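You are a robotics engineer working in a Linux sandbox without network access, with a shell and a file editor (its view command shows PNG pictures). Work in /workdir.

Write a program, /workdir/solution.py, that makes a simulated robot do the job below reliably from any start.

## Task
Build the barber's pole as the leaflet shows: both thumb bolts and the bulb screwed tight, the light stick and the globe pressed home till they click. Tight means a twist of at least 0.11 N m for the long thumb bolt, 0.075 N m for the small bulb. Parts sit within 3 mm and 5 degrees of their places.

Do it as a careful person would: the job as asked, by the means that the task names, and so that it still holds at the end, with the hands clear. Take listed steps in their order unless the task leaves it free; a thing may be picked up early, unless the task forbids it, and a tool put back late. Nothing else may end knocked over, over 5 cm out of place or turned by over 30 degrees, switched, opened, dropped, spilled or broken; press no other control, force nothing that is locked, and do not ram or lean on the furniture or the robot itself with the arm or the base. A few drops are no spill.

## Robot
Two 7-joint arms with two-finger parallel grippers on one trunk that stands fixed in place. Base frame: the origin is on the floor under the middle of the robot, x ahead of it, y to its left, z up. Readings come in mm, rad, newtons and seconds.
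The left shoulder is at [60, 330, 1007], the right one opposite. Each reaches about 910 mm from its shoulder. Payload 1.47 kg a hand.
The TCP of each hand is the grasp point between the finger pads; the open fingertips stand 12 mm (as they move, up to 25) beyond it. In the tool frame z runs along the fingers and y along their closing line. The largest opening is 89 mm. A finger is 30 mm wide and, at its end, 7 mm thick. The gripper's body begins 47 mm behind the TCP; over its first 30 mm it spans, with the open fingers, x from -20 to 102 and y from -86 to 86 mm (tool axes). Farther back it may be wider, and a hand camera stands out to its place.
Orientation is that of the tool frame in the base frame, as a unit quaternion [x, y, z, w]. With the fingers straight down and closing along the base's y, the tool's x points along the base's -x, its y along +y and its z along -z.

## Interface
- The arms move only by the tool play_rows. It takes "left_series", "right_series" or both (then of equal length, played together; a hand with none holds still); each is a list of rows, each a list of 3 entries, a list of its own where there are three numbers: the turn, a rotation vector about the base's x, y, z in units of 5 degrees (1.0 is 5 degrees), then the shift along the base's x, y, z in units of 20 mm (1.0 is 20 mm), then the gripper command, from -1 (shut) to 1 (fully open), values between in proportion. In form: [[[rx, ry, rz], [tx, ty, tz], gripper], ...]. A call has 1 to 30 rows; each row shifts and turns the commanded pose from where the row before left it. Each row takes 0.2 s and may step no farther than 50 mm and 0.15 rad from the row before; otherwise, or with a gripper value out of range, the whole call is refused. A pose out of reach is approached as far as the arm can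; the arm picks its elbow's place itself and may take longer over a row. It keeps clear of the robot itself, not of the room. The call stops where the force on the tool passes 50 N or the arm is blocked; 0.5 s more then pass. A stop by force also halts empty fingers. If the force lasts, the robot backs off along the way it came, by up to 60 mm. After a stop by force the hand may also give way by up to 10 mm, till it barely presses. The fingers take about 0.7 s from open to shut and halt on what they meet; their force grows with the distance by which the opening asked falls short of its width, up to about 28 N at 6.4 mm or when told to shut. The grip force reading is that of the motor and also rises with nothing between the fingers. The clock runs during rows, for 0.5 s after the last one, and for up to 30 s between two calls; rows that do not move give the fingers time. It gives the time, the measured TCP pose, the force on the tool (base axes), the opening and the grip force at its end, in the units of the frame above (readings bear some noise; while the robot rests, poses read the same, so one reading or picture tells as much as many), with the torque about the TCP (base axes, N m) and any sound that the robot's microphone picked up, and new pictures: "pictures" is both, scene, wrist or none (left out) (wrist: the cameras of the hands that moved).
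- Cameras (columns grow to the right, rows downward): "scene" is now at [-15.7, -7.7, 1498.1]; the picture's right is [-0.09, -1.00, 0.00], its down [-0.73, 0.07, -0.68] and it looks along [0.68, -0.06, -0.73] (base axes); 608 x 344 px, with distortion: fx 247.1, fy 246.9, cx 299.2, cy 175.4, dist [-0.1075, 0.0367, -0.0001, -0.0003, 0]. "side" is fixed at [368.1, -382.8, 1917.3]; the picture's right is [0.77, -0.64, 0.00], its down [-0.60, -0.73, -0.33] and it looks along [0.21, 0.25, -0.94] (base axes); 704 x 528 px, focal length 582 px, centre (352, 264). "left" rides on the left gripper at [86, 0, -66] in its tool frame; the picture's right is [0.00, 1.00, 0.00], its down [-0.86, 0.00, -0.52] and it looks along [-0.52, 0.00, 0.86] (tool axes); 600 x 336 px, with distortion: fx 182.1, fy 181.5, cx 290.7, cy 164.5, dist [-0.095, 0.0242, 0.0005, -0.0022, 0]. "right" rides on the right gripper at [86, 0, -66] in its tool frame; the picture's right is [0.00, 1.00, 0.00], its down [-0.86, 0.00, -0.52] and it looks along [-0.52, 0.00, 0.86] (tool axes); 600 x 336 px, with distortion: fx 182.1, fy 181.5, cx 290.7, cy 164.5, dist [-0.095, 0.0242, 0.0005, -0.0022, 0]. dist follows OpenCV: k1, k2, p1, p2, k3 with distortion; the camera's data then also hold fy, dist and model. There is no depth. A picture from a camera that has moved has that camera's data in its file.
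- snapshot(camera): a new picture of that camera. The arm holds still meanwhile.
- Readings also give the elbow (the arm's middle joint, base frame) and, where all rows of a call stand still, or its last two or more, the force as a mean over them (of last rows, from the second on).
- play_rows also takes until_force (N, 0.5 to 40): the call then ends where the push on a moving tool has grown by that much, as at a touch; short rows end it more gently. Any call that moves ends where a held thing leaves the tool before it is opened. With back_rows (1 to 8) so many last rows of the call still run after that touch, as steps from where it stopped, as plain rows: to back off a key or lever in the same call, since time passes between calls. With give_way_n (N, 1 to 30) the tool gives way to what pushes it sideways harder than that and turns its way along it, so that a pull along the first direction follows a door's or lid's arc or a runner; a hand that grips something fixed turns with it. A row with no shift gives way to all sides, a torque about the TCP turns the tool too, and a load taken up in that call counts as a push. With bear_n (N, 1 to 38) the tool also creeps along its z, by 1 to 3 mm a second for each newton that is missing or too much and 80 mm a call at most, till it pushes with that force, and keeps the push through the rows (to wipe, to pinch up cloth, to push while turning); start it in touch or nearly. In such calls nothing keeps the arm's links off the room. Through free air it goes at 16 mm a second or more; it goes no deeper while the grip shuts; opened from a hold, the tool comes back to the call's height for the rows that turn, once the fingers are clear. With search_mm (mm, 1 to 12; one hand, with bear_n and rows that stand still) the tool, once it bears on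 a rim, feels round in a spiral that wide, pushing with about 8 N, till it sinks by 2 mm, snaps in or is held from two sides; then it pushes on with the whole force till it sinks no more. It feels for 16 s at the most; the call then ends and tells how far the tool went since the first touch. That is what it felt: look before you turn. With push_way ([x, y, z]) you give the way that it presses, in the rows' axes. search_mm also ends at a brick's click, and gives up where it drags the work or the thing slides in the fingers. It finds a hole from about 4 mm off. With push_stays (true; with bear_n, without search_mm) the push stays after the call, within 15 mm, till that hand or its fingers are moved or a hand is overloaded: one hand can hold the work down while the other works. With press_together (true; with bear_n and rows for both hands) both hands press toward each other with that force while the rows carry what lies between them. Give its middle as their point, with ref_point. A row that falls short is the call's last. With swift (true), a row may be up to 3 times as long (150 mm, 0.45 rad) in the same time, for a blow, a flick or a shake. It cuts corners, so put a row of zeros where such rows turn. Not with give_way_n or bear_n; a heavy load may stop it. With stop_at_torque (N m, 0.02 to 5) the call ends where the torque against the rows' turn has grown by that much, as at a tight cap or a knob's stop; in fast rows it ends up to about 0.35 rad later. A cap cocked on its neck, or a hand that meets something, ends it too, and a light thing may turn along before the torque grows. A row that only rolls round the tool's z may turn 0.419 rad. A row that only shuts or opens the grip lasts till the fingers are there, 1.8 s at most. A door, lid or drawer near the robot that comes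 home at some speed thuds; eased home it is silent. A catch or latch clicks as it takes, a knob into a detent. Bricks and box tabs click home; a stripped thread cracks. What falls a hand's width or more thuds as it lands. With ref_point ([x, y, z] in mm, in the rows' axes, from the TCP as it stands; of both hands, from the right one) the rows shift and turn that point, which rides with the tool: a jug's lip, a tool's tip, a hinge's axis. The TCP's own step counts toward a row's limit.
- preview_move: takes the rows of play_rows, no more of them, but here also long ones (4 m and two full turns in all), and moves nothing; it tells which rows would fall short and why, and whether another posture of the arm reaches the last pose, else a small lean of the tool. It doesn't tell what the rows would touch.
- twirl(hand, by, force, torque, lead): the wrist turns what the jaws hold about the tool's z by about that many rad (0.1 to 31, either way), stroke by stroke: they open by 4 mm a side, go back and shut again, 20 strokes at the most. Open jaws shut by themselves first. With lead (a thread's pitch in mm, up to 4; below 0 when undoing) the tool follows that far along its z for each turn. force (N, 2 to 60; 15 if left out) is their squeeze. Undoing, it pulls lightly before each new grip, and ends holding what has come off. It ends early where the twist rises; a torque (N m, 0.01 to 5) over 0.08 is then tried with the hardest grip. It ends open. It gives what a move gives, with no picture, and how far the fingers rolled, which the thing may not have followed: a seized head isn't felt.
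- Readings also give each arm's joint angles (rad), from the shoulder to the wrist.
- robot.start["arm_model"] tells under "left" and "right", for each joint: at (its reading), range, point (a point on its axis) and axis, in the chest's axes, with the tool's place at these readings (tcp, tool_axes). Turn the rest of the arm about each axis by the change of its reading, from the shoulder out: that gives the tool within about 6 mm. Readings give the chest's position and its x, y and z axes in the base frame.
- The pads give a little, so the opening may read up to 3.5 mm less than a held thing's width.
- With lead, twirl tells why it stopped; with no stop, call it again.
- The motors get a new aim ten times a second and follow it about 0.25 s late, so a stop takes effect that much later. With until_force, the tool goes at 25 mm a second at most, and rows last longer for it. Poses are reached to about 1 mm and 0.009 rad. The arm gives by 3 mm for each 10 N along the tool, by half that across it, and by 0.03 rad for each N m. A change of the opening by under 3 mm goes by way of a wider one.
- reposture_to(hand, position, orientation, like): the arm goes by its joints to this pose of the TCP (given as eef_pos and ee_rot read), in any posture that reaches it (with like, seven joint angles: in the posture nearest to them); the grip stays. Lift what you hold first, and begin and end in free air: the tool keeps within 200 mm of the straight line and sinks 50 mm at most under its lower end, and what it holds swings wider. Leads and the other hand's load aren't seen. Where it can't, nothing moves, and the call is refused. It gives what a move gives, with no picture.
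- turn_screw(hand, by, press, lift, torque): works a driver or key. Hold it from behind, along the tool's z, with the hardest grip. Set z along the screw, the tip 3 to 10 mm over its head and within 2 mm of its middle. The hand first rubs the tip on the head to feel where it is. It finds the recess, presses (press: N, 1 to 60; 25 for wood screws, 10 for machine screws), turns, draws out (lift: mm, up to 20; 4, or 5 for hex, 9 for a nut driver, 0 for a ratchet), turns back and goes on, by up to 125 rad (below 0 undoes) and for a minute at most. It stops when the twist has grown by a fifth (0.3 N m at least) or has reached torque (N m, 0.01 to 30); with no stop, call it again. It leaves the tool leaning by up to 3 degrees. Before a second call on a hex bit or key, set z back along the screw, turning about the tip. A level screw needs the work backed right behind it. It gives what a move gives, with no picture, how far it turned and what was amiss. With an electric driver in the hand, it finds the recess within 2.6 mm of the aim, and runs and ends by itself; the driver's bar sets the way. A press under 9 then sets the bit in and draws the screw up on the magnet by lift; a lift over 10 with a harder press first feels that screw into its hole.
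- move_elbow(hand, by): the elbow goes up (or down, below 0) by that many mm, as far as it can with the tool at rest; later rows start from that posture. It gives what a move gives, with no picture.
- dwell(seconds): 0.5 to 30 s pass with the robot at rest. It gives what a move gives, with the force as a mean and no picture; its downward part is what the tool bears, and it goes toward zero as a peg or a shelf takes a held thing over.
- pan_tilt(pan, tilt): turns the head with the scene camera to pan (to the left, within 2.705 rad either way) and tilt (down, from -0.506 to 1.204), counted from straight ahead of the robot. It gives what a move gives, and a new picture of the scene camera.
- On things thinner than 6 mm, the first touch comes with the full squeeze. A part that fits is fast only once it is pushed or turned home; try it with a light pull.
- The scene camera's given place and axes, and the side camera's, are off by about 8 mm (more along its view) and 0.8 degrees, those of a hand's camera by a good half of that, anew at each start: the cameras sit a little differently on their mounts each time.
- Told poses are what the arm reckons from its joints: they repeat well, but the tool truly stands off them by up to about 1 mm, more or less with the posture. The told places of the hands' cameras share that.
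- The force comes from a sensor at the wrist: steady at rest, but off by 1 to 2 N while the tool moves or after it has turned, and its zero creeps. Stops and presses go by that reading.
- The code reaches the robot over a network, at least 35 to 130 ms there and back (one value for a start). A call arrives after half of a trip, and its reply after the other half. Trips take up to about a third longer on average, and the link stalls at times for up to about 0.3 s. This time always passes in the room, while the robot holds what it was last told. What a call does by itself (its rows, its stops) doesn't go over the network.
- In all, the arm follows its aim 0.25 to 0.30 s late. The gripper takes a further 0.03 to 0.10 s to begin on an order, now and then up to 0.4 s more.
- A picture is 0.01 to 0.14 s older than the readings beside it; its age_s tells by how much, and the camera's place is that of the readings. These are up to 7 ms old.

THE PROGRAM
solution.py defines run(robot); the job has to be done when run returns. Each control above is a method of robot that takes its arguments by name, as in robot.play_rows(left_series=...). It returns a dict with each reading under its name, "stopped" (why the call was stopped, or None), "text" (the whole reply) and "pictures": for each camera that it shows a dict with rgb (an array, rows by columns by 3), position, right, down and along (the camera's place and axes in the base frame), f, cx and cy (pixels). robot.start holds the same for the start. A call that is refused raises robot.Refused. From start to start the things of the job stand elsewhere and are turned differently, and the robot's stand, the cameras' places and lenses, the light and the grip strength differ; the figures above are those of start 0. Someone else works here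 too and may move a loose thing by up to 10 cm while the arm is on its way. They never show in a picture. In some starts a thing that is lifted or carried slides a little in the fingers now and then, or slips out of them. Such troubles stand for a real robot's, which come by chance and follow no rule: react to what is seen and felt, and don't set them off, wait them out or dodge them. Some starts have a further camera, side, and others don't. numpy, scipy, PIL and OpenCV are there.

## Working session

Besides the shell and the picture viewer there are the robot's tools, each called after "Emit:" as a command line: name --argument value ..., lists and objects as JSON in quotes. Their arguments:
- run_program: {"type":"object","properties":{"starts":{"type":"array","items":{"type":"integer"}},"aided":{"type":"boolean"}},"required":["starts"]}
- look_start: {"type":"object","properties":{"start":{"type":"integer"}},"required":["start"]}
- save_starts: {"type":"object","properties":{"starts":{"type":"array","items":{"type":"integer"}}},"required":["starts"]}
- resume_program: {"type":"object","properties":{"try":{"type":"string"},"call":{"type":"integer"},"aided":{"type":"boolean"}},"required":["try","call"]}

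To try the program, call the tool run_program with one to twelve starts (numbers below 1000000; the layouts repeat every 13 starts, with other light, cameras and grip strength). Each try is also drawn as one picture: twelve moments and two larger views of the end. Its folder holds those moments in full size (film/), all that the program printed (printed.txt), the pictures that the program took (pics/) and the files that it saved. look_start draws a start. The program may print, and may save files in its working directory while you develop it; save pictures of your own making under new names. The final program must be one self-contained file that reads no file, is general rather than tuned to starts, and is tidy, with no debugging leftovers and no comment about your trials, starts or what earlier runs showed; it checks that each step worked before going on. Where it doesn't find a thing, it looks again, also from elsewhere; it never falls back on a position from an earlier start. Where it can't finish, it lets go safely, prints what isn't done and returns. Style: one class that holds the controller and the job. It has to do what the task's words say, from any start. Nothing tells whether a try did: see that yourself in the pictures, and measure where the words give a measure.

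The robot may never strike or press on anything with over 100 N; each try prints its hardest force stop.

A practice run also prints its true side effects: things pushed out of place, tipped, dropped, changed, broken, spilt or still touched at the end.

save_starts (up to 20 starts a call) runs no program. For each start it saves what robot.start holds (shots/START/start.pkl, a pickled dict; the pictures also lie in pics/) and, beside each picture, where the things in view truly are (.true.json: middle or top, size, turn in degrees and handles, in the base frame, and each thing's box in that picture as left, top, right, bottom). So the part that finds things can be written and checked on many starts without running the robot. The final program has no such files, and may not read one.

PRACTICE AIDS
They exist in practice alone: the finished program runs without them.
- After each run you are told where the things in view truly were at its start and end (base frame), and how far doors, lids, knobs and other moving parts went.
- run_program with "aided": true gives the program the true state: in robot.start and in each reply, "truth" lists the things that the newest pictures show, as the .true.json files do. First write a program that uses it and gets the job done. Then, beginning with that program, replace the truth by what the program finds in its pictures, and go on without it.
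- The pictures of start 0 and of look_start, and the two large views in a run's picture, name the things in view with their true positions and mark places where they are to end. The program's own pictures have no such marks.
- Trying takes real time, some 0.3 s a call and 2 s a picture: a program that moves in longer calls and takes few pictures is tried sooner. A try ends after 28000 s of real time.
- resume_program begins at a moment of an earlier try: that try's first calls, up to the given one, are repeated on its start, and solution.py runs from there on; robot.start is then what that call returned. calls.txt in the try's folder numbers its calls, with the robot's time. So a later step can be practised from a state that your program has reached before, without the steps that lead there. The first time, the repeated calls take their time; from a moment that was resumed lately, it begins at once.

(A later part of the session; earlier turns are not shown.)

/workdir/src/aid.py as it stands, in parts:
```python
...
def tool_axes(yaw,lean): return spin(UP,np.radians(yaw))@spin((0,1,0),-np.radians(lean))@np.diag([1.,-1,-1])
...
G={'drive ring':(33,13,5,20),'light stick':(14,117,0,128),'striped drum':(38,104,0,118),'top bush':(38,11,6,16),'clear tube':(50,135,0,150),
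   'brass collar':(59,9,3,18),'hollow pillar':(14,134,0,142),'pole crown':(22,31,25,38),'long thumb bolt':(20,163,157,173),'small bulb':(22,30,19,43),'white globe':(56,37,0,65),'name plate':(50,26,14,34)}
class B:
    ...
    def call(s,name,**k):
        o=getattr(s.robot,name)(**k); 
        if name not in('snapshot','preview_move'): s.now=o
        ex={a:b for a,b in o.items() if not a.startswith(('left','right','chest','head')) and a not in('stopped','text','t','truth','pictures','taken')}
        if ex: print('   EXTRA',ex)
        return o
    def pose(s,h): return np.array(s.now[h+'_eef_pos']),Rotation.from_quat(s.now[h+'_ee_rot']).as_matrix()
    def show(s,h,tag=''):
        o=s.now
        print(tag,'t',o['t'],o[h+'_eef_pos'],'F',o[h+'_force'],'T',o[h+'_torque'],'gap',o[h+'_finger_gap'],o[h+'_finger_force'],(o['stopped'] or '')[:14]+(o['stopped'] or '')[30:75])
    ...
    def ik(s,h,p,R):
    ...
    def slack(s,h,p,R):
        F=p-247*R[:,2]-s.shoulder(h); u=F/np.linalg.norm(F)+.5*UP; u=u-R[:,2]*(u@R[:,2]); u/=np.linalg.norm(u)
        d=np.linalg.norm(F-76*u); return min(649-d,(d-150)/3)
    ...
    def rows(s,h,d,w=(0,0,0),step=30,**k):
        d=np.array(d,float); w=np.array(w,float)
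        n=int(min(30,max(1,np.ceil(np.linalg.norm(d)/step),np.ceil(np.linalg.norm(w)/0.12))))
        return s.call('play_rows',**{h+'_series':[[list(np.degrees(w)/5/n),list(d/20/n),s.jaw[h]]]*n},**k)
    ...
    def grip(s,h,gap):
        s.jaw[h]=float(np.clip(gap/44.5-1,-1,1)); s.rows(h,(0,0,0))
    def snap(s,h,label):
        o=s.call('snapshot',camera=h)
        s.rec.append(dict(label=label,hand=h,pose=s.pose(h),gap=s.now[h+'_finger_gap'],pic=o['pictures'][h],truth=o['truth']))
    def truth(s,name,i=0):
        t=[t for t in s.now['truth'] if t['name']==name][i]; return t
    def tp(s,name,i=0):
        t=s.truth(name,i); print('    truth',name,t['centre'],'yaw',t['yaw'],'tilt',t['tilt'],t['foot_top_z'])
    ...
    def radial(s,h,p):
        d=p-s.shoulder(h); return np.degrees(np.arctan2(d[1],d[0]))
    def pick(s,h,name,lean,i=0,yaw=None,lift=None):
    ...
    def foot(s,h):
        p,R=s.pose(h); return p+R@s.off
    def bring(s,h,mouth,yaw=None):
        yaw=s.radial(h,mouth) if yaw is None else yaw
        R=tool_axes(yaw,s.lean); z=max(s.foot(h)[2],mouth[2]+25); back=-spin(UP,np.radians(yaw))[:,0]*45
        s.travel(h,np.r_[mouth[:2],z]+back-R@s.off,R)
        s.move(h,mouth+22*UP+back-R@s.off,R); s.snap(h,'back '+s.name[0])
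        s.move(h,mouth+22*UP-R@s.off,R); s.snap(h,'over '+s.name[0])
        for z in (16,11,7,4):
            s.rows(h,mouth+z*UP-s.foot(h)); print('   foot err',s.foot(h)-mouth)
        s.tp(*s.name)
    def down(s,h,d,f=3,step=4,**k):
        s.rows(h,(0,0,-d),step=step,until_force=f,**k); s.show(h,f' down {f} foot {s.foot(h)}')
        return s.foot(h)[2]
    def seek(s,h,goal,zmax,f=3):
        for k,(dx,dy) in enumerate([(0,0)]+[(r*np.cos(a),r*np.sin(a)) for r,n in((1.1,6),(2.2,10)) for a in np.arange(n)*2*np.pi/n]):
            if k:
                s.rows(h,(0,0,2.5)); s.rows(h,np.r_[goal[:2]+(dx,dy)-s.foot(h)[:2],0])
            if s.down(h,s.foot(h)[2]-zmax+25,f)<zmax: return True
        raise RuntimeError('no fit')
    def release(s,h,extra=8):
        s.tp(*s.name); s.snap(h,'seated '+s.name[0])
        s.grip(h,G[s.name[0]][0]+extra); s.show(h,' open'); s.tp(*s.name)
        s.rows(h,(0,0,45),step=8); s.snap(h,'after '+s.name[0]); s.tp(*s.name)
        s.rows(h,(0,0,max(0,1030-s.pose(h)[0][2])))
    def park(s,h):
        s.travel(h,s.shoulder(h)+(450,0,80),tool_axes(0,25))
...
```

```bash
cd /workdir; sed -i "s/a.startswith(('left','right','chest','head'))/a.startswith(('left','right','chest','head ','stopped'))/; s/s.rows(h,mouth+z\*UP-s.foot(h));/s.rows(h,(mouth+z*UP-s.foot(h))*(.5,.5,1));/; s/        print('  travel'.*/        if s.now['stopped']: print('  travel',s.now['stopped'])/" src/aid.py
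cat > j2.py <<'E'
def job(b):
    C=np.array([700,10,0.]); L,R='left','right'; Y=np.array([0,45,0.])
    b.pick(L,'top bush',25); b.bring(L,C+911*UP); b.seek(L,C,904); b.release(L)
    b.pick(L,'clear tube',28); b.bring(L,C+917*UP); b.down(L,100); b.seek(L,C,781); b.release(L)
    top=b.truth('clear tube')['foot_top_z'][1]
    b.pick(L,'brass collar',55); b.bring(L,C+top*UP); b.seek(L,C,top-10); b.down(L,90,2); b.rows(L,(0,0,4)); b.release(L); b.park(L)
    b.pick(R,'hollow pillar',28); b.bring(R,C-Y+798*UP,0); b.seek(R,C-Y,793); b.release(R,4)
    b.pick(R,'hollow pillar',35,1); b.bring(R,C+Y+798*UP,8); b.seek(R,C+Y,793); b.release(R,4); b.park(R)
    top=b.truth('hollow pillar')['foot_top_z'][1]
    b.pick(L,'pole crown',28,yaw=20); b.bring(L,C+(top+2)*UP,20-57); b.down(L,20);b.down(L,10,6); b.release(L)
E
cat src/aid.py j2.py > solution.py
```

```text
(no output)
```

Emit:
resume_program --try "006_start5" --call 115 --aided true

```text
start 5: the program ran to its end; ended at 332 s after 174 calls; force stops 0; side effects: none; picture: runs/007_start5/film.png
truly, at the start (base frame, mm): drive ring middle [649.0, -129.0, 750.0], turned -35.0 degrees; striped drum middle [538.0, 166.0, 799.0], turned -66.0 degrees; top bush middle [554.0, 321.0, 748.0], turned -30.0 degrees; clear tube middle [807.0, 436.0, 815.0], turned 110.0 degrees; brass collar middle [632.0, 332.0, 749.0], turned 94.0 degrees; hollow pillar middle [739.0, -300.0, 820.0], turned -80.0 degrees; hollow pillar middle [749.0, -351.0, 820.0], turned -80.0 degrees; pole crown middle [670.0, 188.0, 759.0], turned 147.0 degrees; name plate middle [660.0, -229.0, 766.0], turned -80.0 degrees; light stick middle [686.0, -363.0, 813.0], turned -80.0 degrees; long thumb bolt middle [721.0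, -198.0, 835.0], turned -80.0 degrees; long thumb bolt middle [730.0, -249.0, 835.0], turned -80.0 degrees; small bulb middle [559.0, -34.0, 761.0], turned -8.0 degrees; white globe middle [862.0, -90.0, 772.0], turned 129.0 degrees; pole base middle [700.0, 10.0, 769.0], turned -90.0 degrees
truly, at the end (base frame, mm): drive ring middle [701.0, 10.0, 793.0], turned -26.0 degrees; striped drum middle [700.0, 10.0, 847.0], turned -77.0 degrees; top bush middle [700.0, 10.0, 908.0], turned -55.0 degrees; clear tube middle [700.0, 10.0, 851.0], turned 75.0 degrees; brass collar middle [700.0, 10.0, 785.0], turned 69.0 degrees; hollow pillar middle [700.0, -35.0, 855.0], turned -82.0 degrees; hollow pillar middle [700.0, 55.0, 855.0], turned -68.0 degrees; pole crown middle [701.0, 10.0, 939.0], turned 91.0 degrees; name plate middle [660.0, -229.0, 766.0], turned -80.0 degrees; light stick middle [700.0, 10.0, 847.0], turned -48.0 degrees; long thumb bolt middle [721.0, -198.0, 835.0], turned -80.0 degrees; long thumb bolt middle [731.0, -248.0, 836.0], turned -75.0 degrees; small bulb middle [559.0, -34.0, 761.0], turned -8.0 degrees; white globe middle [862.0, -90.0, 772.0], turned 129.0 degrees; pole base middle [700.0, 10.0, 769.0], turned -90.0 degrees; pole parts stand middle [702.0, -280.0, 774.0], turned -80.0 degrees
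6503
 at t 282.5 [744.1, -350.2, 889.1] F [0.0, 0.2, 0.0] T [-0.02, -0.01, -0.03] gap 35.2 0.0 
 shut t 283.7 [744.0, -350.3, 889.1] F [-0.1, 0.0, 0.0] T [0.0, -0.03, -0.01] gap 13.5 28.0 
    truth hollow pillar [749.0, -351.0, 820.0] yaw -80.0 tilt 0 [749.0, 891.0]
 lifted t 286.1 [744.0, -350.4, 959.8] F [-0.2, -0.1, -0.4] T [0.02, -0.04, -0.01] gap 13.5 28.1 
    truth hollow pillar [749.0, -351.0, 1015.0] yaw -80.0 tilt 0 [944.0, 1086.0]
   foot err [ 0.23  0.08 16.9 ]
   foot err [ 0.65  0.01 10.3 ]
   foot err [-0.62 -0.11  6.99]
   foot err [-0.35  0.11  4.1 ]
    truth hollow pillar [699.0, 55.0, 872.0] yaw -69.0 tilt 0 [801.0, 943.0]
 down 3 foot [700.13  55.38 785.4 ] t 297.0 [695.2, 54.4, 925.5] F [0.1, 0.0, 0.3] T [0.01, 0.0, 0.01] gap 13.5 28.0 stopped in row the force on the tool changed by as much as 
    truth hollow pillar [700.0, 55.0, 855.0] yaw -69.0 tilt 0 [784.0, 926.0]
 open t 298.1 [695.2, 54.4, 925.5] F [0.0, 0.0, 0.1] T [0.01, 0.0, 0.01] gap 17.5 0.0 
    truth hollow pillar [700.0, 55.0, 855.0] yaw -69.0 tilt 0 [784.0, 926.0]
    truth hollow pillar [700.0, 55.0, 855.0] yaw -69.0 tilt 0 [784.0, 926.0]
PICK pole crown [666.49 186.72 795.08] 20 103.50225983958853
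 at t 311.7 [666.5, 186.6, 795.3] F [0.2, 0.0, 0.2] T [0.01, 0.03, 0.01] gap 43.5 0.1 
 shut t 313.3 [666.5, 186.8, 795.2] F [0.1, -0.2, 0.2] T [0.03, -0.01, 0.0] gap 23.5 27.8 
    truth pole crown [671.0, 188.0, 759.0] yaw 147.0 tilt 0 [740.0, 778.0]
 lifted t 315.7 [666.9, 186.5, 865.9] F [-0.2, -0.1, -1.0] T [0.02, -0.01, 0.0] gap 23.5 27.9 
    truth pole crown [671.0, 188.0, 964.0] yaw 147.0 tilt 0 [945.0, 983.0]
   foot err [ 0.57  0.15 15.59]
   foot err [-0.13  0.01 11.1 ]
   foot err [ 0.07 -0.25  7.19]
   foot err [ 0.37 -0.25  3.59]
    truth pole crown [701.0, 9.0, 951.0] yaw 90.0 tilt 0 [931.0, 970.0]
 down 3 foot [700.56  10.09 919.9 ] t 326.3 [697.6, 12.2, 975.1] F [0.0, 0.1, 0.6] T [-0.03, 0.0, 0.01] gap 23.5 28.0 stopped in rowthe force on the tool changed by as much as w
 down 6 foot [700.56  10.09 919.9 ] t 327.6 [697.6, 12.2, 975.1] F [0.0, 0.4, 0.6] T [-0.07, -0.03, -0.02] gap 23.5 27.6 stopped in rowthe force on the tool changed by as much as w
    truth pole crown [701.0, 9.0, 939.0] yaw 91.0 tilt 1 [920.0, 958.0]
 open t 328.9 [697.5, 12.3, 975.1] F [-0.1, 0.2, 0.0] T [-0.03, -0.02, -0.01] gap 30.0 0.0 
    truth pole crown [701.0, 10.0, 939.0] yaw 91.0 tilt 0 [920.0, 958.0]
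    truth pole crown [701.0, 10.0, 939.0] yaw 91.0 tilt 0 [920.0, 958.0]
```

```bash
cd /workdir; head -n -25 runs/007*/printed.txt | cut -c1-170
```

```text
PICK top bush [551.01 321.05 775.17] -1.0437347660606466 56.78048388208894
 at t 150.1 [551.1, 321.4, 775.8] F [0.0, 0.1, -0.2] T [0.01, -0.01, -0.02] gap 59.5 0.0 
 shut t 151.9 [551.2, 321.4, 776.0] F [0.0, 0.0, -0.1] T [0.02, -0.02, -0.01] gap 38.0 27.7 
    truth top bush [554.0, 321.0, 748.0] yaw -30.0 tilt 0 [740.0, 756.0]
 lifted t 154.3 [550.9, 321.4, 845.8] F [-0.2, 0.2, -0.3] T [-0.02, -0.05, -0.01] gap 38.0 27.2 
    truth top bush [554.0, 322.0, 953.0] yaw -30.0 tilt 0 [945.0, 961.0]
   foot err [ 0.57 -0.03 15.5 ]
   foot err [-0.33  0.17 12.1 ]
   foot err [-0.03 -0.13  6.8 ]
   foot err [ 0.27 -0.43  3.5 ]
    truth top bush [700.0, 9.0, 923.0] yaw -55.0 tilt 0 [914.0, 931.0]
 down 3 foot [700.27   9.67 900.  ] t 165.9 [697.7, 10.9, 936.0] F [-0.3, 0.0, 0.5] T [-0.01, -0.05, 0.0] gap 38.0 28.0 stopped in rowthe force on the tool changed by as 
    truth top bush [700.0, 9.0, 908.0] yaw -55.0 tilt 0 [900.0, 916.0]
 open t 166.9 [697.7, 10.9, 935.8] F [-0.3, 0.1, 0.1] T [-0.02, -0.04, 0.0] gap 45.5 0.2 
    truth top bush [700.0, 9.0, 908.0] yaw -55.0 tilt 0 [900.0, 916.0]
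    truth top bush [700.0, 9.0, 908.0] yaw -55.0 tilt 0 [900.0, 916.0]
PICK clear tube [804.39 435.63 879.96] 8.076404357213425 77.53037354958451
 at t 177.4 [804.2, 435.7, 879.4] F [-0.2, -0.1, 0.1] T [0.01, -0.02, 0.0] gap 72.0 0.1 
 shut t 179.0 [804.2, 435.6, 879.6] F [0.1, 0.1, 0.0] T [-0.01, 0.02, -0.02] gap 49.2 27.6 
    truth clear tube [807.0, 436.0, 815.0] yaw 110.0 tilt 0 [740.0, 890.0]
 lifted t 181.4 [804.4, 435.9, 950.2] F [0.0, -0.1, -0.9] T [0.01, 0.0, 0.0] gap 49.2 27.5 
    truth clear tube [806.0, 436.0, 1017.0] yaw 109.0 tilt 1 [942.0, 1092.0]
   foot err [ 0.5   0.48 16.5 ]
   foot err [-0.41 -0.48 10.7 ]
   foot err [0.46 0.8  7.09]
   foot err [-0.31 -0.68  4.6 ]
    truth clear tube [699.0, 10.0, 993.0] yaw 75.0 tilt 1 [918.0, 1068.0]
 down 3 foot [700.39  10.12 821.6 ] t 195.4 [697.8, 11.2, 961.2] F [0.1, 0.1, -0.4] T [0.0, 0.01, -0.01] gap 49.2 27.3 
 down 3 foot [700.39   9.72 779.8 ] t 198.4 [697.8, 10.8, 919.4] F [0.1, -0.4, 0.7] T [0.05, 0.0, 0.02] gap 49.2 27.6 stopped in row the force on the tool changed by as m
    truth clear tube [699.0, 10.0, 851.0] yaw 75.0 tilt 1 [776.0, 926.0]
 open t 199.4 [697.8, 10.8, 919.4] F [0.1, 0.0, 0.1] T [0.02, 0.02, 0.0] gap 58.5 0.1 
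    truth clear tube [700.0, 10.0, 851.0] yaw 75.0 tilt 0 [776.0, 925.0]
    truth clear tube [700.0, 10.0, 851.0] yaw 75.0 tilt 0 [776.0, 925.0]
PICK brass collar [628.69 331.99 768.35] 0.20033407700784367 69.97087968827236
 at t 209.7 [628.9, 332.3, 767.4] F [0.0, -0.1, -0.1] T [0.02, -0.01, 0.02] gap 80.5 0.0 
 shut t 211.4 [628.8, 332.3, 767.5] F [0.2, 0.1, 0.1] T [-0.01, 0.03, 0.0] gap 58.8 27.6 
    truth brass collar [632.0, 332.0, 749.0] yaw 94.0 tilt 0 [740.0, 758.0]
 lifted t 213.9 [628.0, 332.5, 837.6] F [0.0, -0.1, -0.3] T [0.01, 0.01, 0.02] gap 58.8 27.7 
    truth brass collar [631.0, 332.0, 954.0] yaw 94.0 tilt 0 [945.0, 963.0]
   foot err [-0.73  0.01 16.2 ]
   foot err [ 0.47 -0.19 10.6 ]
   foot err [ 0.37 -0.29  7.3 ]
   foot err [ 0.37 -0.49  4.1 ]
    truth brass collar [700.0, 10.0, 938.0] yaw 67.0 tilt 0 [929.0, 947.0]
 down 3 foot [700.37  10.49 889.9 ] t 224.4 [697.5, 12.0, 917.4] F [-0.2, -0.1, -0.5] T [0.0, -0.03, 0.01] gap 58.8 27.5 
 down 2 foot [699.87   9.71 800.4 ] t 229.6 [697.0, 11.2, 827.9] F [0.0, 0.0, -0.3] T [0.01, 0.02, 0.0] gap 58.8 27.9 
    truth brass collar [700.0, 10.0, 813.0] yaw 68.0 tilt 0 [804.0, 822.0]
 open t 231.4 [696.8, 11.4, 832.0] F [0.0, 0.0, -0.1] T [-0.01, 0.0, 0.0] gap 66.5 0.1 
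    truth brass collar [700.0, 10.0, 785.0] yaw 69.0 tilt 0 [776.0, 794.0]
    truth brass collar [700.0, 10.0, 785.0] yaw 69.0 tilt 0 [776.0, 794.0]
PICK hollow pillar [ 735.26 -300.17  890.03] 2.5298324305832467 115.72854511299681
 at t 245.0 [734.5, -300.2, 893.7] F [-0.1, -0.2, -0.3] T [0.03, -0.02, 0.02] gap 36.0 0.1 stopped in row the force on the tool changed by as much as 
 shut t 246.3 [734.7, -300.4, 894.4] F [0.1, -0.2, 0.4] T [0.03, 0.0, 0.02] gap 14.0 28.0 
    truth hollow pillar [739.0, -300.0, 820.0] yaw -80.0 tilt 0 [749.0, 891.0]
 lifted t 248.7 [735.4, -300.1, 964.8] F [0.2, 0.0, -0.6] T [0.01, -0.01, 0.01] gap 14.0 28.4 
    truth hollow pillar [739.0, -300.0, 1016.0] yaw -80.0 tilt 0 [945.0, 1087.0]
   foot err [-0.86 -0.9  15.8 ]
   foot err [ 0.44 -0.2  11.6 ]
   foot err [-0.36 -0.3   6.9 ]
   foot err [ 0.54 -0.3   3.6 ]
    truth hollow pillar [701.0, -35.0, 873.0] yaw -82.0 tilt 0 [802.0, 944.0]
 down 3 foot [701.   -34.33 798.31] t 258.9 [696.4, -33.7, 943.7] F [-0.3, -0.4, 0.5] T [0.07, 0.0, 0.03] gap 14.0 28.3 stopped in row the force on the tool changed by as
 down 3 foot [701.1  -34.23 798.01] t 261.7 [696.5, -33.6, 943.4] F [-0.3, -0.4, 0.3] T [0.04, -0.03, 0.02] gap 14.0 28.3 stopped in row the force on the tool changed by 
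 down 3 foot [701.1  -34.43 798.11] t 264.4 [696.5, -33.8, 943.5] F [-0.3, -0.1, 0.7] T [0.01, 0.03, 0.01] gap 14.0 27.7 stopped in row the force on the tool changed by a
 down 3 foot [699.26 -33.15 797.92] t 267.2 [694.3, -32.8, 943.3] F [-0.3, -0.2, 0.4] T [0.02, 0.0, 0.01] gap 14.0 28.3 stopped in row the force on the tool changed by as
 down 3 foot [699.44 -34.95 784.19] t 270.7 [695.4, -34.6, 929.6] F [0.4, 0.1, 0.2] T [0.01, -0.05, 0.0] gap 14.0 27.7 stopped in row the force on the tool changed by as 
    truth hollow pillar [700.0, -35.0, 855.0] yaw -82.0 tilt 0 [784.0, 926.0]
 open t 271.8 [694.4, -34.7, 929.5] F [0.1, -0.1, 0.0] T [-0.01, 0.01, 0.0] gap 17.5 0.0 
    truth hollow pillar [700.0, -35.0, 855.0] yaw -82.0 tilt 0 [784.0, 926.0]
    truth hollow pillar [700.0, -35.0, 855.0] yaw -82.0 tilt 0 [784.0, 926.0]
PICK hollow pillar [ 744.43 -350.86  889.52] -1.7457750307814657 110.86349819576503
 at t 282.5 [744.1, -350.2, 889.1] F [0.0, 0.2, 0.0] T [-0.02, -0.01, -0.03] gap 35.2 0.0 
 shut t 283.7 [744.0, -350.3, 889.1] F [-0.1, 0.0, 0.0] T [0.0, -0.03, -0.01] gap 13.5 28.0 
    truth hollow pillar [749.0, -351.0, 820.0] yaw -80.0 tilt 0 [749.0, 891.0]
 lifted t 286.1 [744.0, -350.4, 959.8] F [-0.2, -0.1, -0.4] T [0.02, -0.04, -0.01] gap 13.5 28.1 
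    truth hollow pillar [749.0, -351.0, 1015.0] yaw -80.0 tilt 0 [944.0, 1086.0]
   foot err [ 0.23  0.08 16.9 ]
   foot err [ 0.65  0.01 10.3 ]
```

```bash
cd /workdir; cat > t.py <<'E'
exec(open('src/aid.py').read())
b=B.__new__(B)
for P in ([700,10,985],[700,-35,962],[700,55,962],[700,-90,985],[537,-453,985]):
  P=np.array(P,float)
  for lean in (15,22,30,38):
    out=[]
    for dy in (0,30,45,60,75):
        R=tool_axes(b.radial('right',P)+dy,lean); p=P-R[:,2]*7
        q=b.ik('right',p,R)
        out.append(f"{dy}:{b.slack('right',p,R):.0f}"+('' if q is None else f"/j3 {q[2]:.1f} j5 {q[4]:.1f}"))
    print(P,lean,' | '.join(out))
E
python3 t.py
cat > j3.py <<'E'
def screw(b,h,X,lean,name,i,n,tq,half=40):
    rad=b.radial(h,X); w=G[name][0]
    for k in range(n):
        p,R=b.pose(h); ref=np.r_[(b.foot(h)-p)[:2],0]
        b.rows(h,(0,0,-.3),(0,0,-np.radians(2*half)),ref_point=list(ref),stop_at_torque=tq); b.show(h,f'turn {k} {b.foot(h)}'); b.tp(name,i); print('     q',b.now[h+'_joint angles'])
        st=b.now['stopped']
        if st: b.call('dwell',seconds=.5); b.show(h,'   dwell')
        b.grip(h,w+7)
        p,R=b.pose(h); ref=np.r_[(b.foot(h)-p)[:2],0]
        w_=Rotation.from_matrix(tool_axes(rad+half,lean)@R.T).as_rotvec()
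        b.rows(h,np.r_[(X-b.foot(h))[:2],0],w_,ref_point=list(ref)); 
        b.grip(h,0); b.show(h,f'  regrip {b.foot(h)}')
def job(b):
    C=np.array([700,10,0.]); L,R='left','right'; Y=np.array([0,45,0.]); n='long thumb bolt'
    b.rows(L,(0,0,30)); b.park(L)
    b.pick(R,n,27); b.bring(R,C-Y+936*UP); b.seek(R,C-Y,925); b.down(R,100,2.5)
    p,_=b.pose(R); b.rows(R,(0,0,0),(0,0,np.radians(40)),ref_point=list(np.r_[(b.foot(R)-p)[:2],0])); b.show(R,'pre')
    b.down(R,40,2.5); b.tp(n); b.snap(R,'in bolt')
    screw(b,R,C-Y,27,n,0,22,0.15)
E
cat src/aid.py j3.py > solution.py; tail -1 runs/007*/calls.txt
```

```text
[700.  10. 985.] 15 0:29/j3 -0.0 j5 0.0 | 30:20/j3 0.0 j5 0.1 | 45:8/j3 0.0 j5 0.2 | 60:-6 | 75:-23
[700.  10. 985.] 22 0:60/j3 -0.0 j5 0.0 | 30:46/j3 0.0 j5 0.2 | 45:30/j3 0.0 j5 0.3 | 60:8/j3 0.0 j5 0.4 | 75:-16
[700.  10. 985.] 30 0:94/j3 0.0 j5 -0.0 | 30:75/j3 -0.0 j5 0.4 | 45:53/j3 0.0 j5 0.5 | 60:24/j3 0.0 j5 0.5 | 75:-9
[700.  10. 985.] 38 0:124/j3 0.0 j5 -0.0 | 30:101/j3 0.0 j5 0.6 | 45:74/j3 0.0 j5 0.7 | 60:38/j3 0.0 j5 0.7 | 75:-2
[700. -35. 962.] 15 0:55/j3 -0.0 j5 0.0 | 30:46/j3 0.0 j5 0.2 | 45:34/j3 0.0 j5 0.2 | 60:20/j3 0.0 j5 0.2 | 75:3/j3 0.0 j5 0.3
[700. -35. 962.] 22 0:86/j3 -0.0 j5 -0.0 | 30:72/j3 0.0 j5 0.3 | 45:56/j3 -0.0 j5 0.3 | 60:34/j3 0.0 j5 0.4 | 75:10/j3 0.0 j5 0.4
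[700. -35. 962.] 30 0:119/j3 0.0 j5 0.0 | 30:100/j3 0.0 j5 0.4 | 45:78/j3 -0.0 j5 0.5 | 60:49/j3 0.0 j5 0.5 | 75:16/j3 0.0 j5 0.5
[700. -35. 962.] 38 0:117/j3 -0.0 j5 0.0 | 30:124/j3 0.0 j5 0.7 | 45:98/j3 0.0 j5 0.7 | 60:63/j3 -0.0 j5 0.7 | 75:22/j3 0.0 j5 0.7
[700.  55. 962.] 15 0:15/j3 0.0 j5 0.0 | 30:5/j3 0.0 j5 0.1 | 45:-6 | 60:-20 | 75:-37
[700.  55. 962.] 22 0:46/j3 0.0 j5 -0.0 | 30:32/j3 0.0 j5 0.2 | 45:15/j3 0.0 j5 0.3 | 60:-6 | 75:-30
[700.  55. 962.] 30 0:78/j3 -0.0 j5 0.0 | 30:60/j3 -0.0 j5 0.4 | 45:38/j3 0.0 j5 0.5 | 60:9/j3 0.0 j5 0.5 | 75:-24
[700.  55. 962.] 38 0:107/j3 -0.0 j5 0.0 | 30:85/j3 0.0 j5 0.6 | 45:58/j3 0.0 j5 0.7 | 60:23/j3 0.0 j5 0.7 | 75:-18
[700. -90. 985.] 15 0:68/j3 -0.0 j5 0.0 | 30:58/j3 0.0 j5 0.2 | 45:47/j3 0.0 j5 0.2 | 60:32/j3 0.0 j5 0.2 | 75:16/j3 0.0 j5 0.3
[700. -90. 985.] 22 0:99/j3 -0.0 j5 0.0 | 30:85/j3 -0.0 j5 0.3 | 45:68/j3 -0.0 j5 0.3 | 60:47/j3 0.0 j5 0.4 | 75:23/j3 0.0 j5 0.4
[700. -90. 985.] 30 0:122/j3 0.0 j5 0.0 | 30:114/j3 0.0 j5 0.4 | 45:92/j3 -0.0 j5 0.5 | 60:63/j3 0.0 j5 0.5 | 75:30/j3 0.0 j5 0.5
[700. -90. 985.] 38 0:112/j3 -0.0 j5 -0.0 | 30:120/j3 0.0 j5 0.7 | 45:113/j3 0.0 j5 0.7 | 60:77/j3 -0.0 j5 0.7 | 75:36/j3 0.0 j5 0.7
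[ 537. -453.  985.] 15 0:86/j3 0.0 j5 -0.0 | 30:89/j3 -0.0 j5 0.2 | 45:93/j3 -0.0 j5 0.2 | 60:98/j3 -0.0 j5 0.3 | 75:103/j3 -0.0 j5 0.3
[ 537. -453.  985.] 22 0:75/j3 -0.0 j5 -0.0 | 30:80/j3 -0.0 j5 0.3 | 45:86/j3 -0.0 j5 0.4 | 60:93/j3 -0.0 j5 0.4 | 75:101/j3 -0.0 j5 0.4
[ 537. -453.  985.] 30 0:63/j3 -0.0 j5 -0.0 | 30:70/j3 -0.0 j5 0.5 | 45:78/j3 -0.0 j5 0.6 | 60:88/j3 -0.0 j5 0.6 | 75:99/j3 -0.0 j5 0.6
[ 537. -453.  985.] 38 0:52/j3 0.0 j5 -0.0 | 30:61/j3 -0.0 j5 0.8 | 45:71/j3 -0.0 j5 0.8 | 60:83/j3 -0.0 j5 0.8 | 75:97/j3 -0.0 j5 0.7
289 331.6 s play_rows
```

Emit:
resume_program --try "007_start5" --call 289 --aided true

```text
start 5: the program ran to its end; ended at 547 s after 115 calls; force stops 0; side effects: none; picture: runs/008_start5/film.png
truly, at the start (base frame, mm): drive ring middle [649.0, -129.0, 750.0], turned -35.0 degrees; striped drum middle [538.0, 166.0, 799.0], turned -66.0 degrees; top bush middle [554.0, 321.0, 748.0], turned -30.0 degrees; clear tube middle [807.0, 436.0, 815.0], turned 110.0 degrees; brass collar middle [632.0, 332.0, 749.0], turned 94.0 degrees; hollow pillar middle [739.0, -300.0, 820.0], turned -80.0 degrees; hollow pillar middle [749.0, -351.0, 820.0], turned -80.0 degrees; pole crown middle [670.0, 188.0, 759.0], turned 147.0 degrees; name plate middle [660.0, -229.0, 766.0], turned -80.0 degrees; light stick middle [686.0, -363.0, 813.0], turned -80.0 degrees; long thumb bolt middle [721.0, -198.0, 835.0], turned -80.0 degrees; long thumb bolt middle [730.0, -249.0, 835.0], turned -80.0 degrees; small bulb middle [559.0, -34.0, 761.0], turned -8.0 degrees; white globe middle [862.0, -90.0, 772.0], turned 129.0 degrees; pole base middle [700.0, 10.0, 769.0], turned -90.0 degrees
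truly, at the end (base frame, mm): drive ring middle [700.0, 10.0, 793.0], turned -26.0 degrees; striped drum middle [700.0, 10.0, 847.0], turned -79.0 degrees; top bush middle [700.0, 10.0, 908.0], turned -106.0 degrees; clear tube middle [699.0, 10.0, 851.0], turned 72.0 degrees; brass collar middle [700.0, 10.0, 785.0], turned 69.0 degrees; hollow pillar middle [707.0, -36.0, 855.0], turned -83.0 degrees; hollow pillar middle [700.0, 55.0, 855.0], turned -69.0 degrees; pole crown middle [699.0, 11.0, 938.0], turned 48.0 degrees; name plate middle [663.0, -229.0, 766.0], turned -80.0 degrees; light stick middle [700.0, 10.0, 847.0], turned -49.0 degrees; long thumb bolt middle [654.0, -246.0, 781.0], turned 145.0 degrees; long thumb bolt middle [731.0, -248.0, 836.0], turned -79.0 degrees; small bulb middle [559.0, -34.0, 761.0], turned -8.0 degrees; white globe middle [862.0, -90.0, 772.0], turned 129.0 degrees; pole base middle [700.0, 10.0, 769.0], turned -90.0 degrees; pole parts stand middle [702.0, -280.0, 774.0], turned -80.0 degrees
ap 0.0 22.6 
    truth long thumb bolt [654.0, -246.0, 781.0] yaw 145.0 tilt 111 [737.0, 825.0]
     q [0.681, 0.579, -0.216, 1.4, -0.278, 0.85, 0.935]
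  regrip [699.53 -33.85 777.1 ] t 497.4 [698.4, -36.7, 963.9] F [0.0, 0.0, -0.1] T [0.01, -0.01, 0.0] gap 0.0 22.8 
turn 16 [699.93 -34.99 777.3 ] t 500.4 [696.8, -34.1, 964.1] F [-0.3, -0.4, 0.8] T [0.05, 0.02, 0.03] gap 0.0 22.4 
    truth long thumb bolt [654.0, -246.0, 781.0] yaw 145.0 tilt 111 [737.0, 825.0]
     q [0.675, 0.581, -0.213, 1.395, -0.281, 0.853, 0.934]
  regrip [699.85 -33.34 776.32] t 505.6 [699.0, -37.3, 963.1] F [0.1, -0.1, 0.1] T [0.0, 0.03, 0.02] gap 0.0 22.7 
turn 17 [699.75 -32.9  777.01] t 508.6 [696.0, -33.2, 963.8] F [0.2, -0.2, 0.0] T [0.04, 0.04, 0.0] gap 0.0 22.8 
    truth long thumb bolt [654.0, -246.0, 781.0] yaw 145.0 tilt 111 [737.0, 825.0]
     q [0.696, 0.581, -0.241, 1.403, -0.26, 0.843, 0.929]
  regrip [701.46 -35.19 776.32] t 514.0 [699.3, -38.6, 963.1] F [0.0, 0.1, -0.1] T [0.0, -0.01, -0.01] gap 0.0 23.1 
turn 18 [702.45 -33.46 776.31] t 516.9 [698.5, -33.2, 963.1] F [-0.1, -0.1, 0.1] T [0.02, 0.0, 0.03] gap 0.0 22.6 
    truth long thumb bolt [654.0, -246.0, 781.0] yaw 145.0 tilt 111 [737.0, 825.0]
     q [0.688, 0.588, -0.234, 1.393, -0.262, 0.843, 0.923]
  regrip [699.2  -36.71 776.69] t 522.1 [697.6, -38.8, 963.5] F [0.1, -0.1, 0.2] T [0.0, 0.02, 0.01] gap 0.0 22.8 
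turn 19 [699.41 -35.15 776.78] t 525.1 [697.3, -35.5, 963.6] F [0.0, -0.1, -0.2] T [0.01, 0.0, 0.01] gap 0.0 22.2 
    truth long thumb bolt [654.0, -246.0, 781.0] yaw 145.0 tilt 111 [737.0, 825.0]
     q [0.675, 0.581, -0.222, 1.398, -0.262, 0.85, 0.92]
  regrip [701.29 -33.55 776.83] t 530.2 [699.1, -37.6, 963.6] F [-0.1, 0.1, -0.3] T [0.01, -0.03, 0.0] gap 0.0 22.4 
turn 20 [701.1  -34.6  777.62] t 533.2 [697.3, -32.6, 964.4] F [0.2, -0.2, 0.4] T [0.03, 0.07, 0.01] gap 0.0 22.9 
    truth long thumb bolt [654.0, -246.0, 781.0] yaw 145.0 tilt 111 [737.0, 825.0]
     q [0.686, 0.59, -0.223, 1.384, -0.279, 0.86, 0.935]
  regrip [697.81 -34.62 776.5 ] t 538.5 [697.3, -37.6, 963.3] F [-0.1, -0.1, 0.3] T [0.0, 0.0, -0.01] gap 0.0 22.6 
turn 21 [697.75 -35.26 776.8 ] t 541.5 [694.5, -34.6, 963.6] F [-0.1, -0.4, 0.0] T [0.05, 0.02, 0.02] gap 0.0 22.6 
    truth long thumb bolt [654.0, -246.0, 781.0] yaw 145.0 tilt 111 [737.0, 825.0]
     q [0.702, 0.576, -0.246, 1.41, -0.258, 0.845, 0.929]
  regrip [700.14 -34.85 776.51] t 546.9 [699.1, -38.5, 963.3] F [0.1, 0.2, 0.1] T [-0.04, 0.03, 0.0] gap 0.0 23.2
```

```bash
cd /workdir; head -n -20 runs/008*/printed.txt | grep -v "^     q" | cut -c1-150
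```

```text
PICK long thumb bolt [ 717.44 -198.71  936.08] 11.29326218659038 117.93030299860065
 at t 341.4 [717.8, -198.7, 936.1] F [-0.1, 0.2, -0.2] T [-0.02, -0.03, -0.01] gap 42.0 0.0 
 shut t 342.6 [717.7, -198.7, 935.8] F [0.2, 0.2, 0.0] T [-0.03, 0.02, -0.01] gap 20.0 27.4 
    truth long thumb bolt [721.0, -198.0, 835.0] yaw -80.0 tilt 0 [749.0, 922.0]
 lifted t 345.8 [717.5, -198.0, 1005.1] F [0.1, 0.0, -0.5] T [-0.01, 0.03, -0.01] gap 20.0 27.6 
   EXTRA {'heard': 'thud'}
    truth long thumb bolt [675.0, -227.0, 873.0] yaw -88.0 tilt 41 [799.0, 947.0]
   EXTRA {'heard': 'thud'}
  travel stopped (right hand): the held thing left the tool; the commanded pose is now the measured one
   foot err [ 0.44 -0.24 15.4 ]
   foot err [ 0.58  0.33 11.  ]
   foot err [-0.62  0.03  7.4 ]
   foot err [0.58 0.03 3.4 ]
    truth long thumb bolt [654.0, -246.0, 781.0] yaw 145.0 tilt 111 [737.0, 825.0]
 down 3 foot [699.84 -35.54 900.3 ] t 356.9 [696.4, -35.7, 1087.1] F [-0.2, 0.0, 0.0] T [0.01, -0.03, 0.0] gap 0.0 22.7 
 down 2.5 foot [700.  -35.2 800. ] t 362.5 [696.9, -35.2, 986.8] F [0.0, 0.0, 0.0] T [0.0, 0.01, 0.0] gap 0.0 22.9 
pre t 364.3 [697.0, -37.8, 986.9] F [0.0, 0.2, 0.0] T [-0.05, 0.0, -0.02] gap 0.0 22.8 
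 down 2.5 foot [699.52 -35.48 776.7 ] t 366.5 [697.5, -37.6, 963.5] F [0.0, -0.1, 0.6] T [0.0, 0.01, 0.02] gap 0.0 22.5 stopped in row the force on th
    truth long thumb bolt [654.0, -246.0, 781.0] yaw 145.0 tilt 111 [737.0, 825.0]
turn 0 [700.18 -35.21 776.91] t 369.5 [696.7, -34.2, 963.7] F [-0.3, -0.1, -0.3] T [0.01, -0.03, 0.0] gap 0.0 22.5 
    truth long thumb bolt [654.0, -246.0, 781.0] yaw 145.0 tilt 111 [737.0, 825.0]
  regrip [701.58 -36.59 776.9 ] t 374.7 [698.9, -38.5, 963.7] F [0.3, 0.0, -0.2] T [0.01, 0.03, 0.02] gap 0.0 22.6 
turn 1 [701.92 -37.34 776.9 ] t 377.7 [699.7, -35.1, 963.7] F [-0.2, -0.1, 0.3] T [0.06, 0.02, 0.01] gap 0.0 23.0 
    truth long thumb bolt [654.0, -246.0, 781.0] yaw 145.0 tilt 111 [737.0, 825.0]
  regrip [698.72 -34.13 776.8 ] t 383.2 [697.7, -37.0, 963.6] F [-0.3, -0.2, 0.0] T [0.03, -0.04, -0.02] gap 0.0 22.5 
turn 2 [698.84 -34.94 777.  ] t 386.2 [696.1, -33.9, 963.8] F [0.0, -0.1, 0.1] T [0.01, 0.02, 0.0] gap 0.0 23.0 
    truth long thumb bolt [654.0, -246.0, 781.0] yaw 145.0 tilt 111 [737.0, 825.0]
  regrip [697.95 -37.23 776.88] t 391.2 [698.0, -38.9, 963.7] F [0.1, -0.1, 0.0] T [0.01, 0.01, 0.01] gap 0.0 22.8 
turn 3 [699.06 -39.06 777.19] t 394.2 [697.0, -38.4, 964.0] F [-0.1, -0.1, 0.0] T [0.02, -0.01, 0.01] gap 0.0 22.5 
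    truth long thumb bolt [654.0, -246.0, 781.0] yaw 145.0 tilt 111 [737.0, 825.0]
  regrip [700.34 -34.17 776.81] t 399.3 [698.6, -37.4, 963.6] F [-0.1, 0.1, 0.2] T [-0.02, -0.01, -0.02] gap 0.0 22.9 
turn 4 [700.03 -35.11 776.8 ] t 402.3 [697.0, -33.5, 963.6] F [0.2, 0.0, -0.2] T [0.0, 0.03, 0.0] gap 0.0 22.7 
    truth long thumb bolt [654.0, -246.0, 781.0] yaw 145.0 tilt 111 [737.0, 825.0]
  regrip [699.2  -33.78 776.31] t 407.5 [698.0, -37.2, 963.1] F [0.2, -0.1, -0.2] T [0.01, 0.02, 0.02] gap 0.0 23.4 
turn 5 [699.55 -33.03 776.31] t 410.5 [695.9, -32.6, 963.1] F [-0.2, -0.1, -0.2] T [0.02, -0.03, 0.01] gap 0.0 22.1 
    truth long thumb bolt [654.0, -246.0, 781.0] yaw 145.0 tilt 111 [737.0, 825.0]
  regrip [700.49 -35.37 776.31] t 415.6 [698.4, -38.2, 963.1] F [0.0, -0.1, 0.0] T [0.02, 0.0, 0.0] gap 0.0 22.7 
turn 6 [700.68 -34.62 776.7 ] t 418.6 [697.5, -34.1, 963.5] F [0.1, -0.1, 0.0] T [0.01, 0.02, 0.01] gap 0.0 22.7 
    truth long thumb bolt [654.0, -246.0, 781.0] yaw 145.0 tilt 111 [737.0, 825.0]
  regrip [700.23 -34.85 776.4 ] t 424.0 [698.4, -37.8, 963.2] F [0.0, 0.1, 0.0] T [-0.01, 0.0, 0.0] gap 0.0 22.9 
turn 7 [699.88 -35.28 776.3 ] t 426.9 [697.2, -33.8, 963.1] F [-0.4, 0.0, 0.0] T [0.01, -0.02, 0.0] gap 0.0 22.7 
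    truth long thumb bolt [654.0, -246.0, 781.0] yaw 145.0 tilt 111 [737.0, 825.0]
  regrip [700.31 -35.65 776.29] t 431.9 [698.9, -37.9, 963.1] F [-0.2, 0.1, 0.1] T [-0.01, -0.03, -0.01] gap 0.0 22.4 
turn 8 [702.   -36.04 777.02] t 434.9 [697.7, -35.0, 963.8] F [0.0, -0.4, -0.1] T [0.04, 0.01, 0.03] gap 0.0 23.3 
    truth long thumb bolt [654.0, -246.0, 781.0] yaw 145.0 tilt 111 [737.0, 825.0]
  regrip [701.03 -35.83 776.4 ] t 440.2 [699.2, -38.4, 963.2] F [-0.1, 0.0, -0.1] T [0.01, -0.01, -0.02] gap 0.0 22.9 
turn 9 [700.4  -36.49 777.19] t 443.2 [698.1, -34.9, 964.0] F [0.1, -0.2, -0.2] T [0.04, 0.01, 0.02] gap 0.0 23.1 
    truth long thumb bolt [654.0, -246.0, 781.0] yaw 145.0 tilt 111 [737.0, 825.0]
  regrip [698.12 -33.   777.12] t 448.2 [696.7, -36.9, 963.9] F [0.0, 0.0, 0.0] T [-0.01, 0.0, 0.02] gap 0.0 22.5 
turn 10 [697.14 -33.52 776.89] t 451.2 [694.3, -33.2, 963.7] F [0.1, -0.4, 0.2] T [0.05, 0.03, 0.0] gap 0.0 22.5 
    truth long thumb bolt [654.0, -246.0, 781.0] yaw 145.0 tilt 111 [737.0, 825.0]
  regrip [701.53 -33.32 776.83] t 456.8 [699.3, -37.3, 963.6] F [0.1, -0.1, -0.2] T [0.02, 0.0, -0.01] gap 0.0 23.2 
turn 11 [700.79 -32.97 776.2 ] t 459.7 [697.7, -31.8, 963.0] F [-0.1, -0.1, 0.6] T [0.04, 0.01, 0.02] gap 0.0 22.5 
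    truth long thumb bolt [654.0, -246.0, 781.0] yaw 145.0 tilt 111 [737.0, 825.0]
  regrip [699.48 -32.78 776.53] t 464.7 [698.3, -37.2, 963.3] F [0.0, -0.2, 0.3] T [0.01, 0.0, 0.01] gap 0.0 22.7 
turn 12 [698.67 -31.67 776.81] t 467.7 [695.0, -32.1, 963.6] F [0.2, -0.1, 0.1] T [0.02, 0.04, 0.0] gap 0.0 22.2 
    truth long thumb bolt [654.0, -246.0, 781.0] yaw 145.0 tilt 111 [737.0, 825.0]
  regrip [701.13 -35.13 776.8 ] t 472.8 [699.3, -37.7, 963.6] F [0.1, -0.1, 0.2] T [0.0, 0.02, 0.01] gap 0.0 22.5 
turn 13 [702.75 -34.66 777.31] t 475.8 [698.8, -34.4, 964.1] F [0.1, -0.4, -0.2] T [0.05, 0.01, 0.02] gap 0.0 22.5 
    truth long thumb bolt [654.0, -246.0, 781.0] yaw 145.0 tilt 111 [737.0, 825.0]
  regrip [701.81 -34.82 776.82] t 481.0 [699.1, -37.9, 963.6] F [-0.1, 0.1, -0.2] T [0.01, -0.01, 0.0] gap 0.0 22.5 
turn 14 [701.13 -35.14 776.3 ] t 484.0 [698.5, -33.3, 963.1] F [-0.1, -0.3, -0.1] T [0.03, -0.01, 0.02] gap 0.0 22.5 
    truth long thumb bolt [654.0, -246.0, 781.0] yaw 145.0 tilt 111 [737.0, 825.0]
  regrip [698.72 -32.84 776.7 ] t 489.1 [697.4, -35.9, 963.5] F [0.0, 0.0, 0.0] T [-0.02, 0.0, -0.01] gap 0.0 22.5 
turn 15 [698.18 -33.22 776.6 ] t 492.2 [695.0, -32.7, 963.4] F [0.0, 0.0, 0.1] T [0.01, 0.02, 0.0] gap 0.0 22.6 
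    truth long thumb bolt [654.0, -246.0, 781.0] yaw 145.0 tilt 111 [737.0, 825.0]
  regrip [699.53 -33.85 777.1 ] t 497.4 [698.4, -36.7, 963.9] F [0.0, 0.0, -0.1] T [0.01, -0.01, 0.0] gap 0.0 22.8 
turn 16 [699.93 -34.99 777.3 ] t 500.4 [696.8, -34.1, 964.1] F [-0.3, -0.4, 0.8] T [0.05, 0.02, 0.03] gap 0.0 22.4 
    truth long thumb bolt [654.0, -246.0, 781.0] yaw 145.0 tilt 111 [737.0, 825.0]
  regrip [699.85 -33.34 776.32] t 505.6 [699.0, -37.3, 963.1] F [0.1, -0.1, 0.1] T [0.0, 0.03, 0.02] gap 0.0 22.7 
```

View /workdir/runs/008_start5/film.png

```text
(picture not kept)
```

```bash
cd /workdir; cat > recm.py <<'E'
import pickle,cv2,numpy as np,sys,glob,re
rec=[]
for r in sys.argv[1].split(','): rec+=pickle.load(open(glob.glob(f'runs/{r}*')[0]+'/rec.pkl','rb'))
im=[]
for k,r in enumerate(rec):
    if re.search(sys.argv[2],r['label']):
        i=r['pic']['rgb'][96:336,170:410,::-1]; i=(255*(i/255.)**0.75).astype('uint8'); i=cv2.resize(i,(300,300),interpolation=cv2.INTER_CUBIC); cv2.putText(i,f"{k} {r['label']}",(5,15),0,.5,(0,255,255)); im.append(i)
while len(im)%6: im.append(im[0]*0)
cv2.imwrite('v/a.png',np.vstack([np.hstack(im[i:i+6]) for i in range(0,len(im),6)]))
E
python3 recm.py 006,007,008 'shut|back'; sed -n 290,302p runs/008*/calls.txt
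```

```text
290 331.9 s play_rows
291 333.9 s reposture_to
292 336.3 s reposture_to
293 337.8 s play_rows
294 337.9 s snapshot
295 339.1 s play_rows
296 340.2 s play_rows
297 341.4 s play_rows
298 341.4 s snapshot
299 342.6 s play_rows
300 342.7 s snapshot
301 345.8 s play_rows
302 347.4 s play_rows
```

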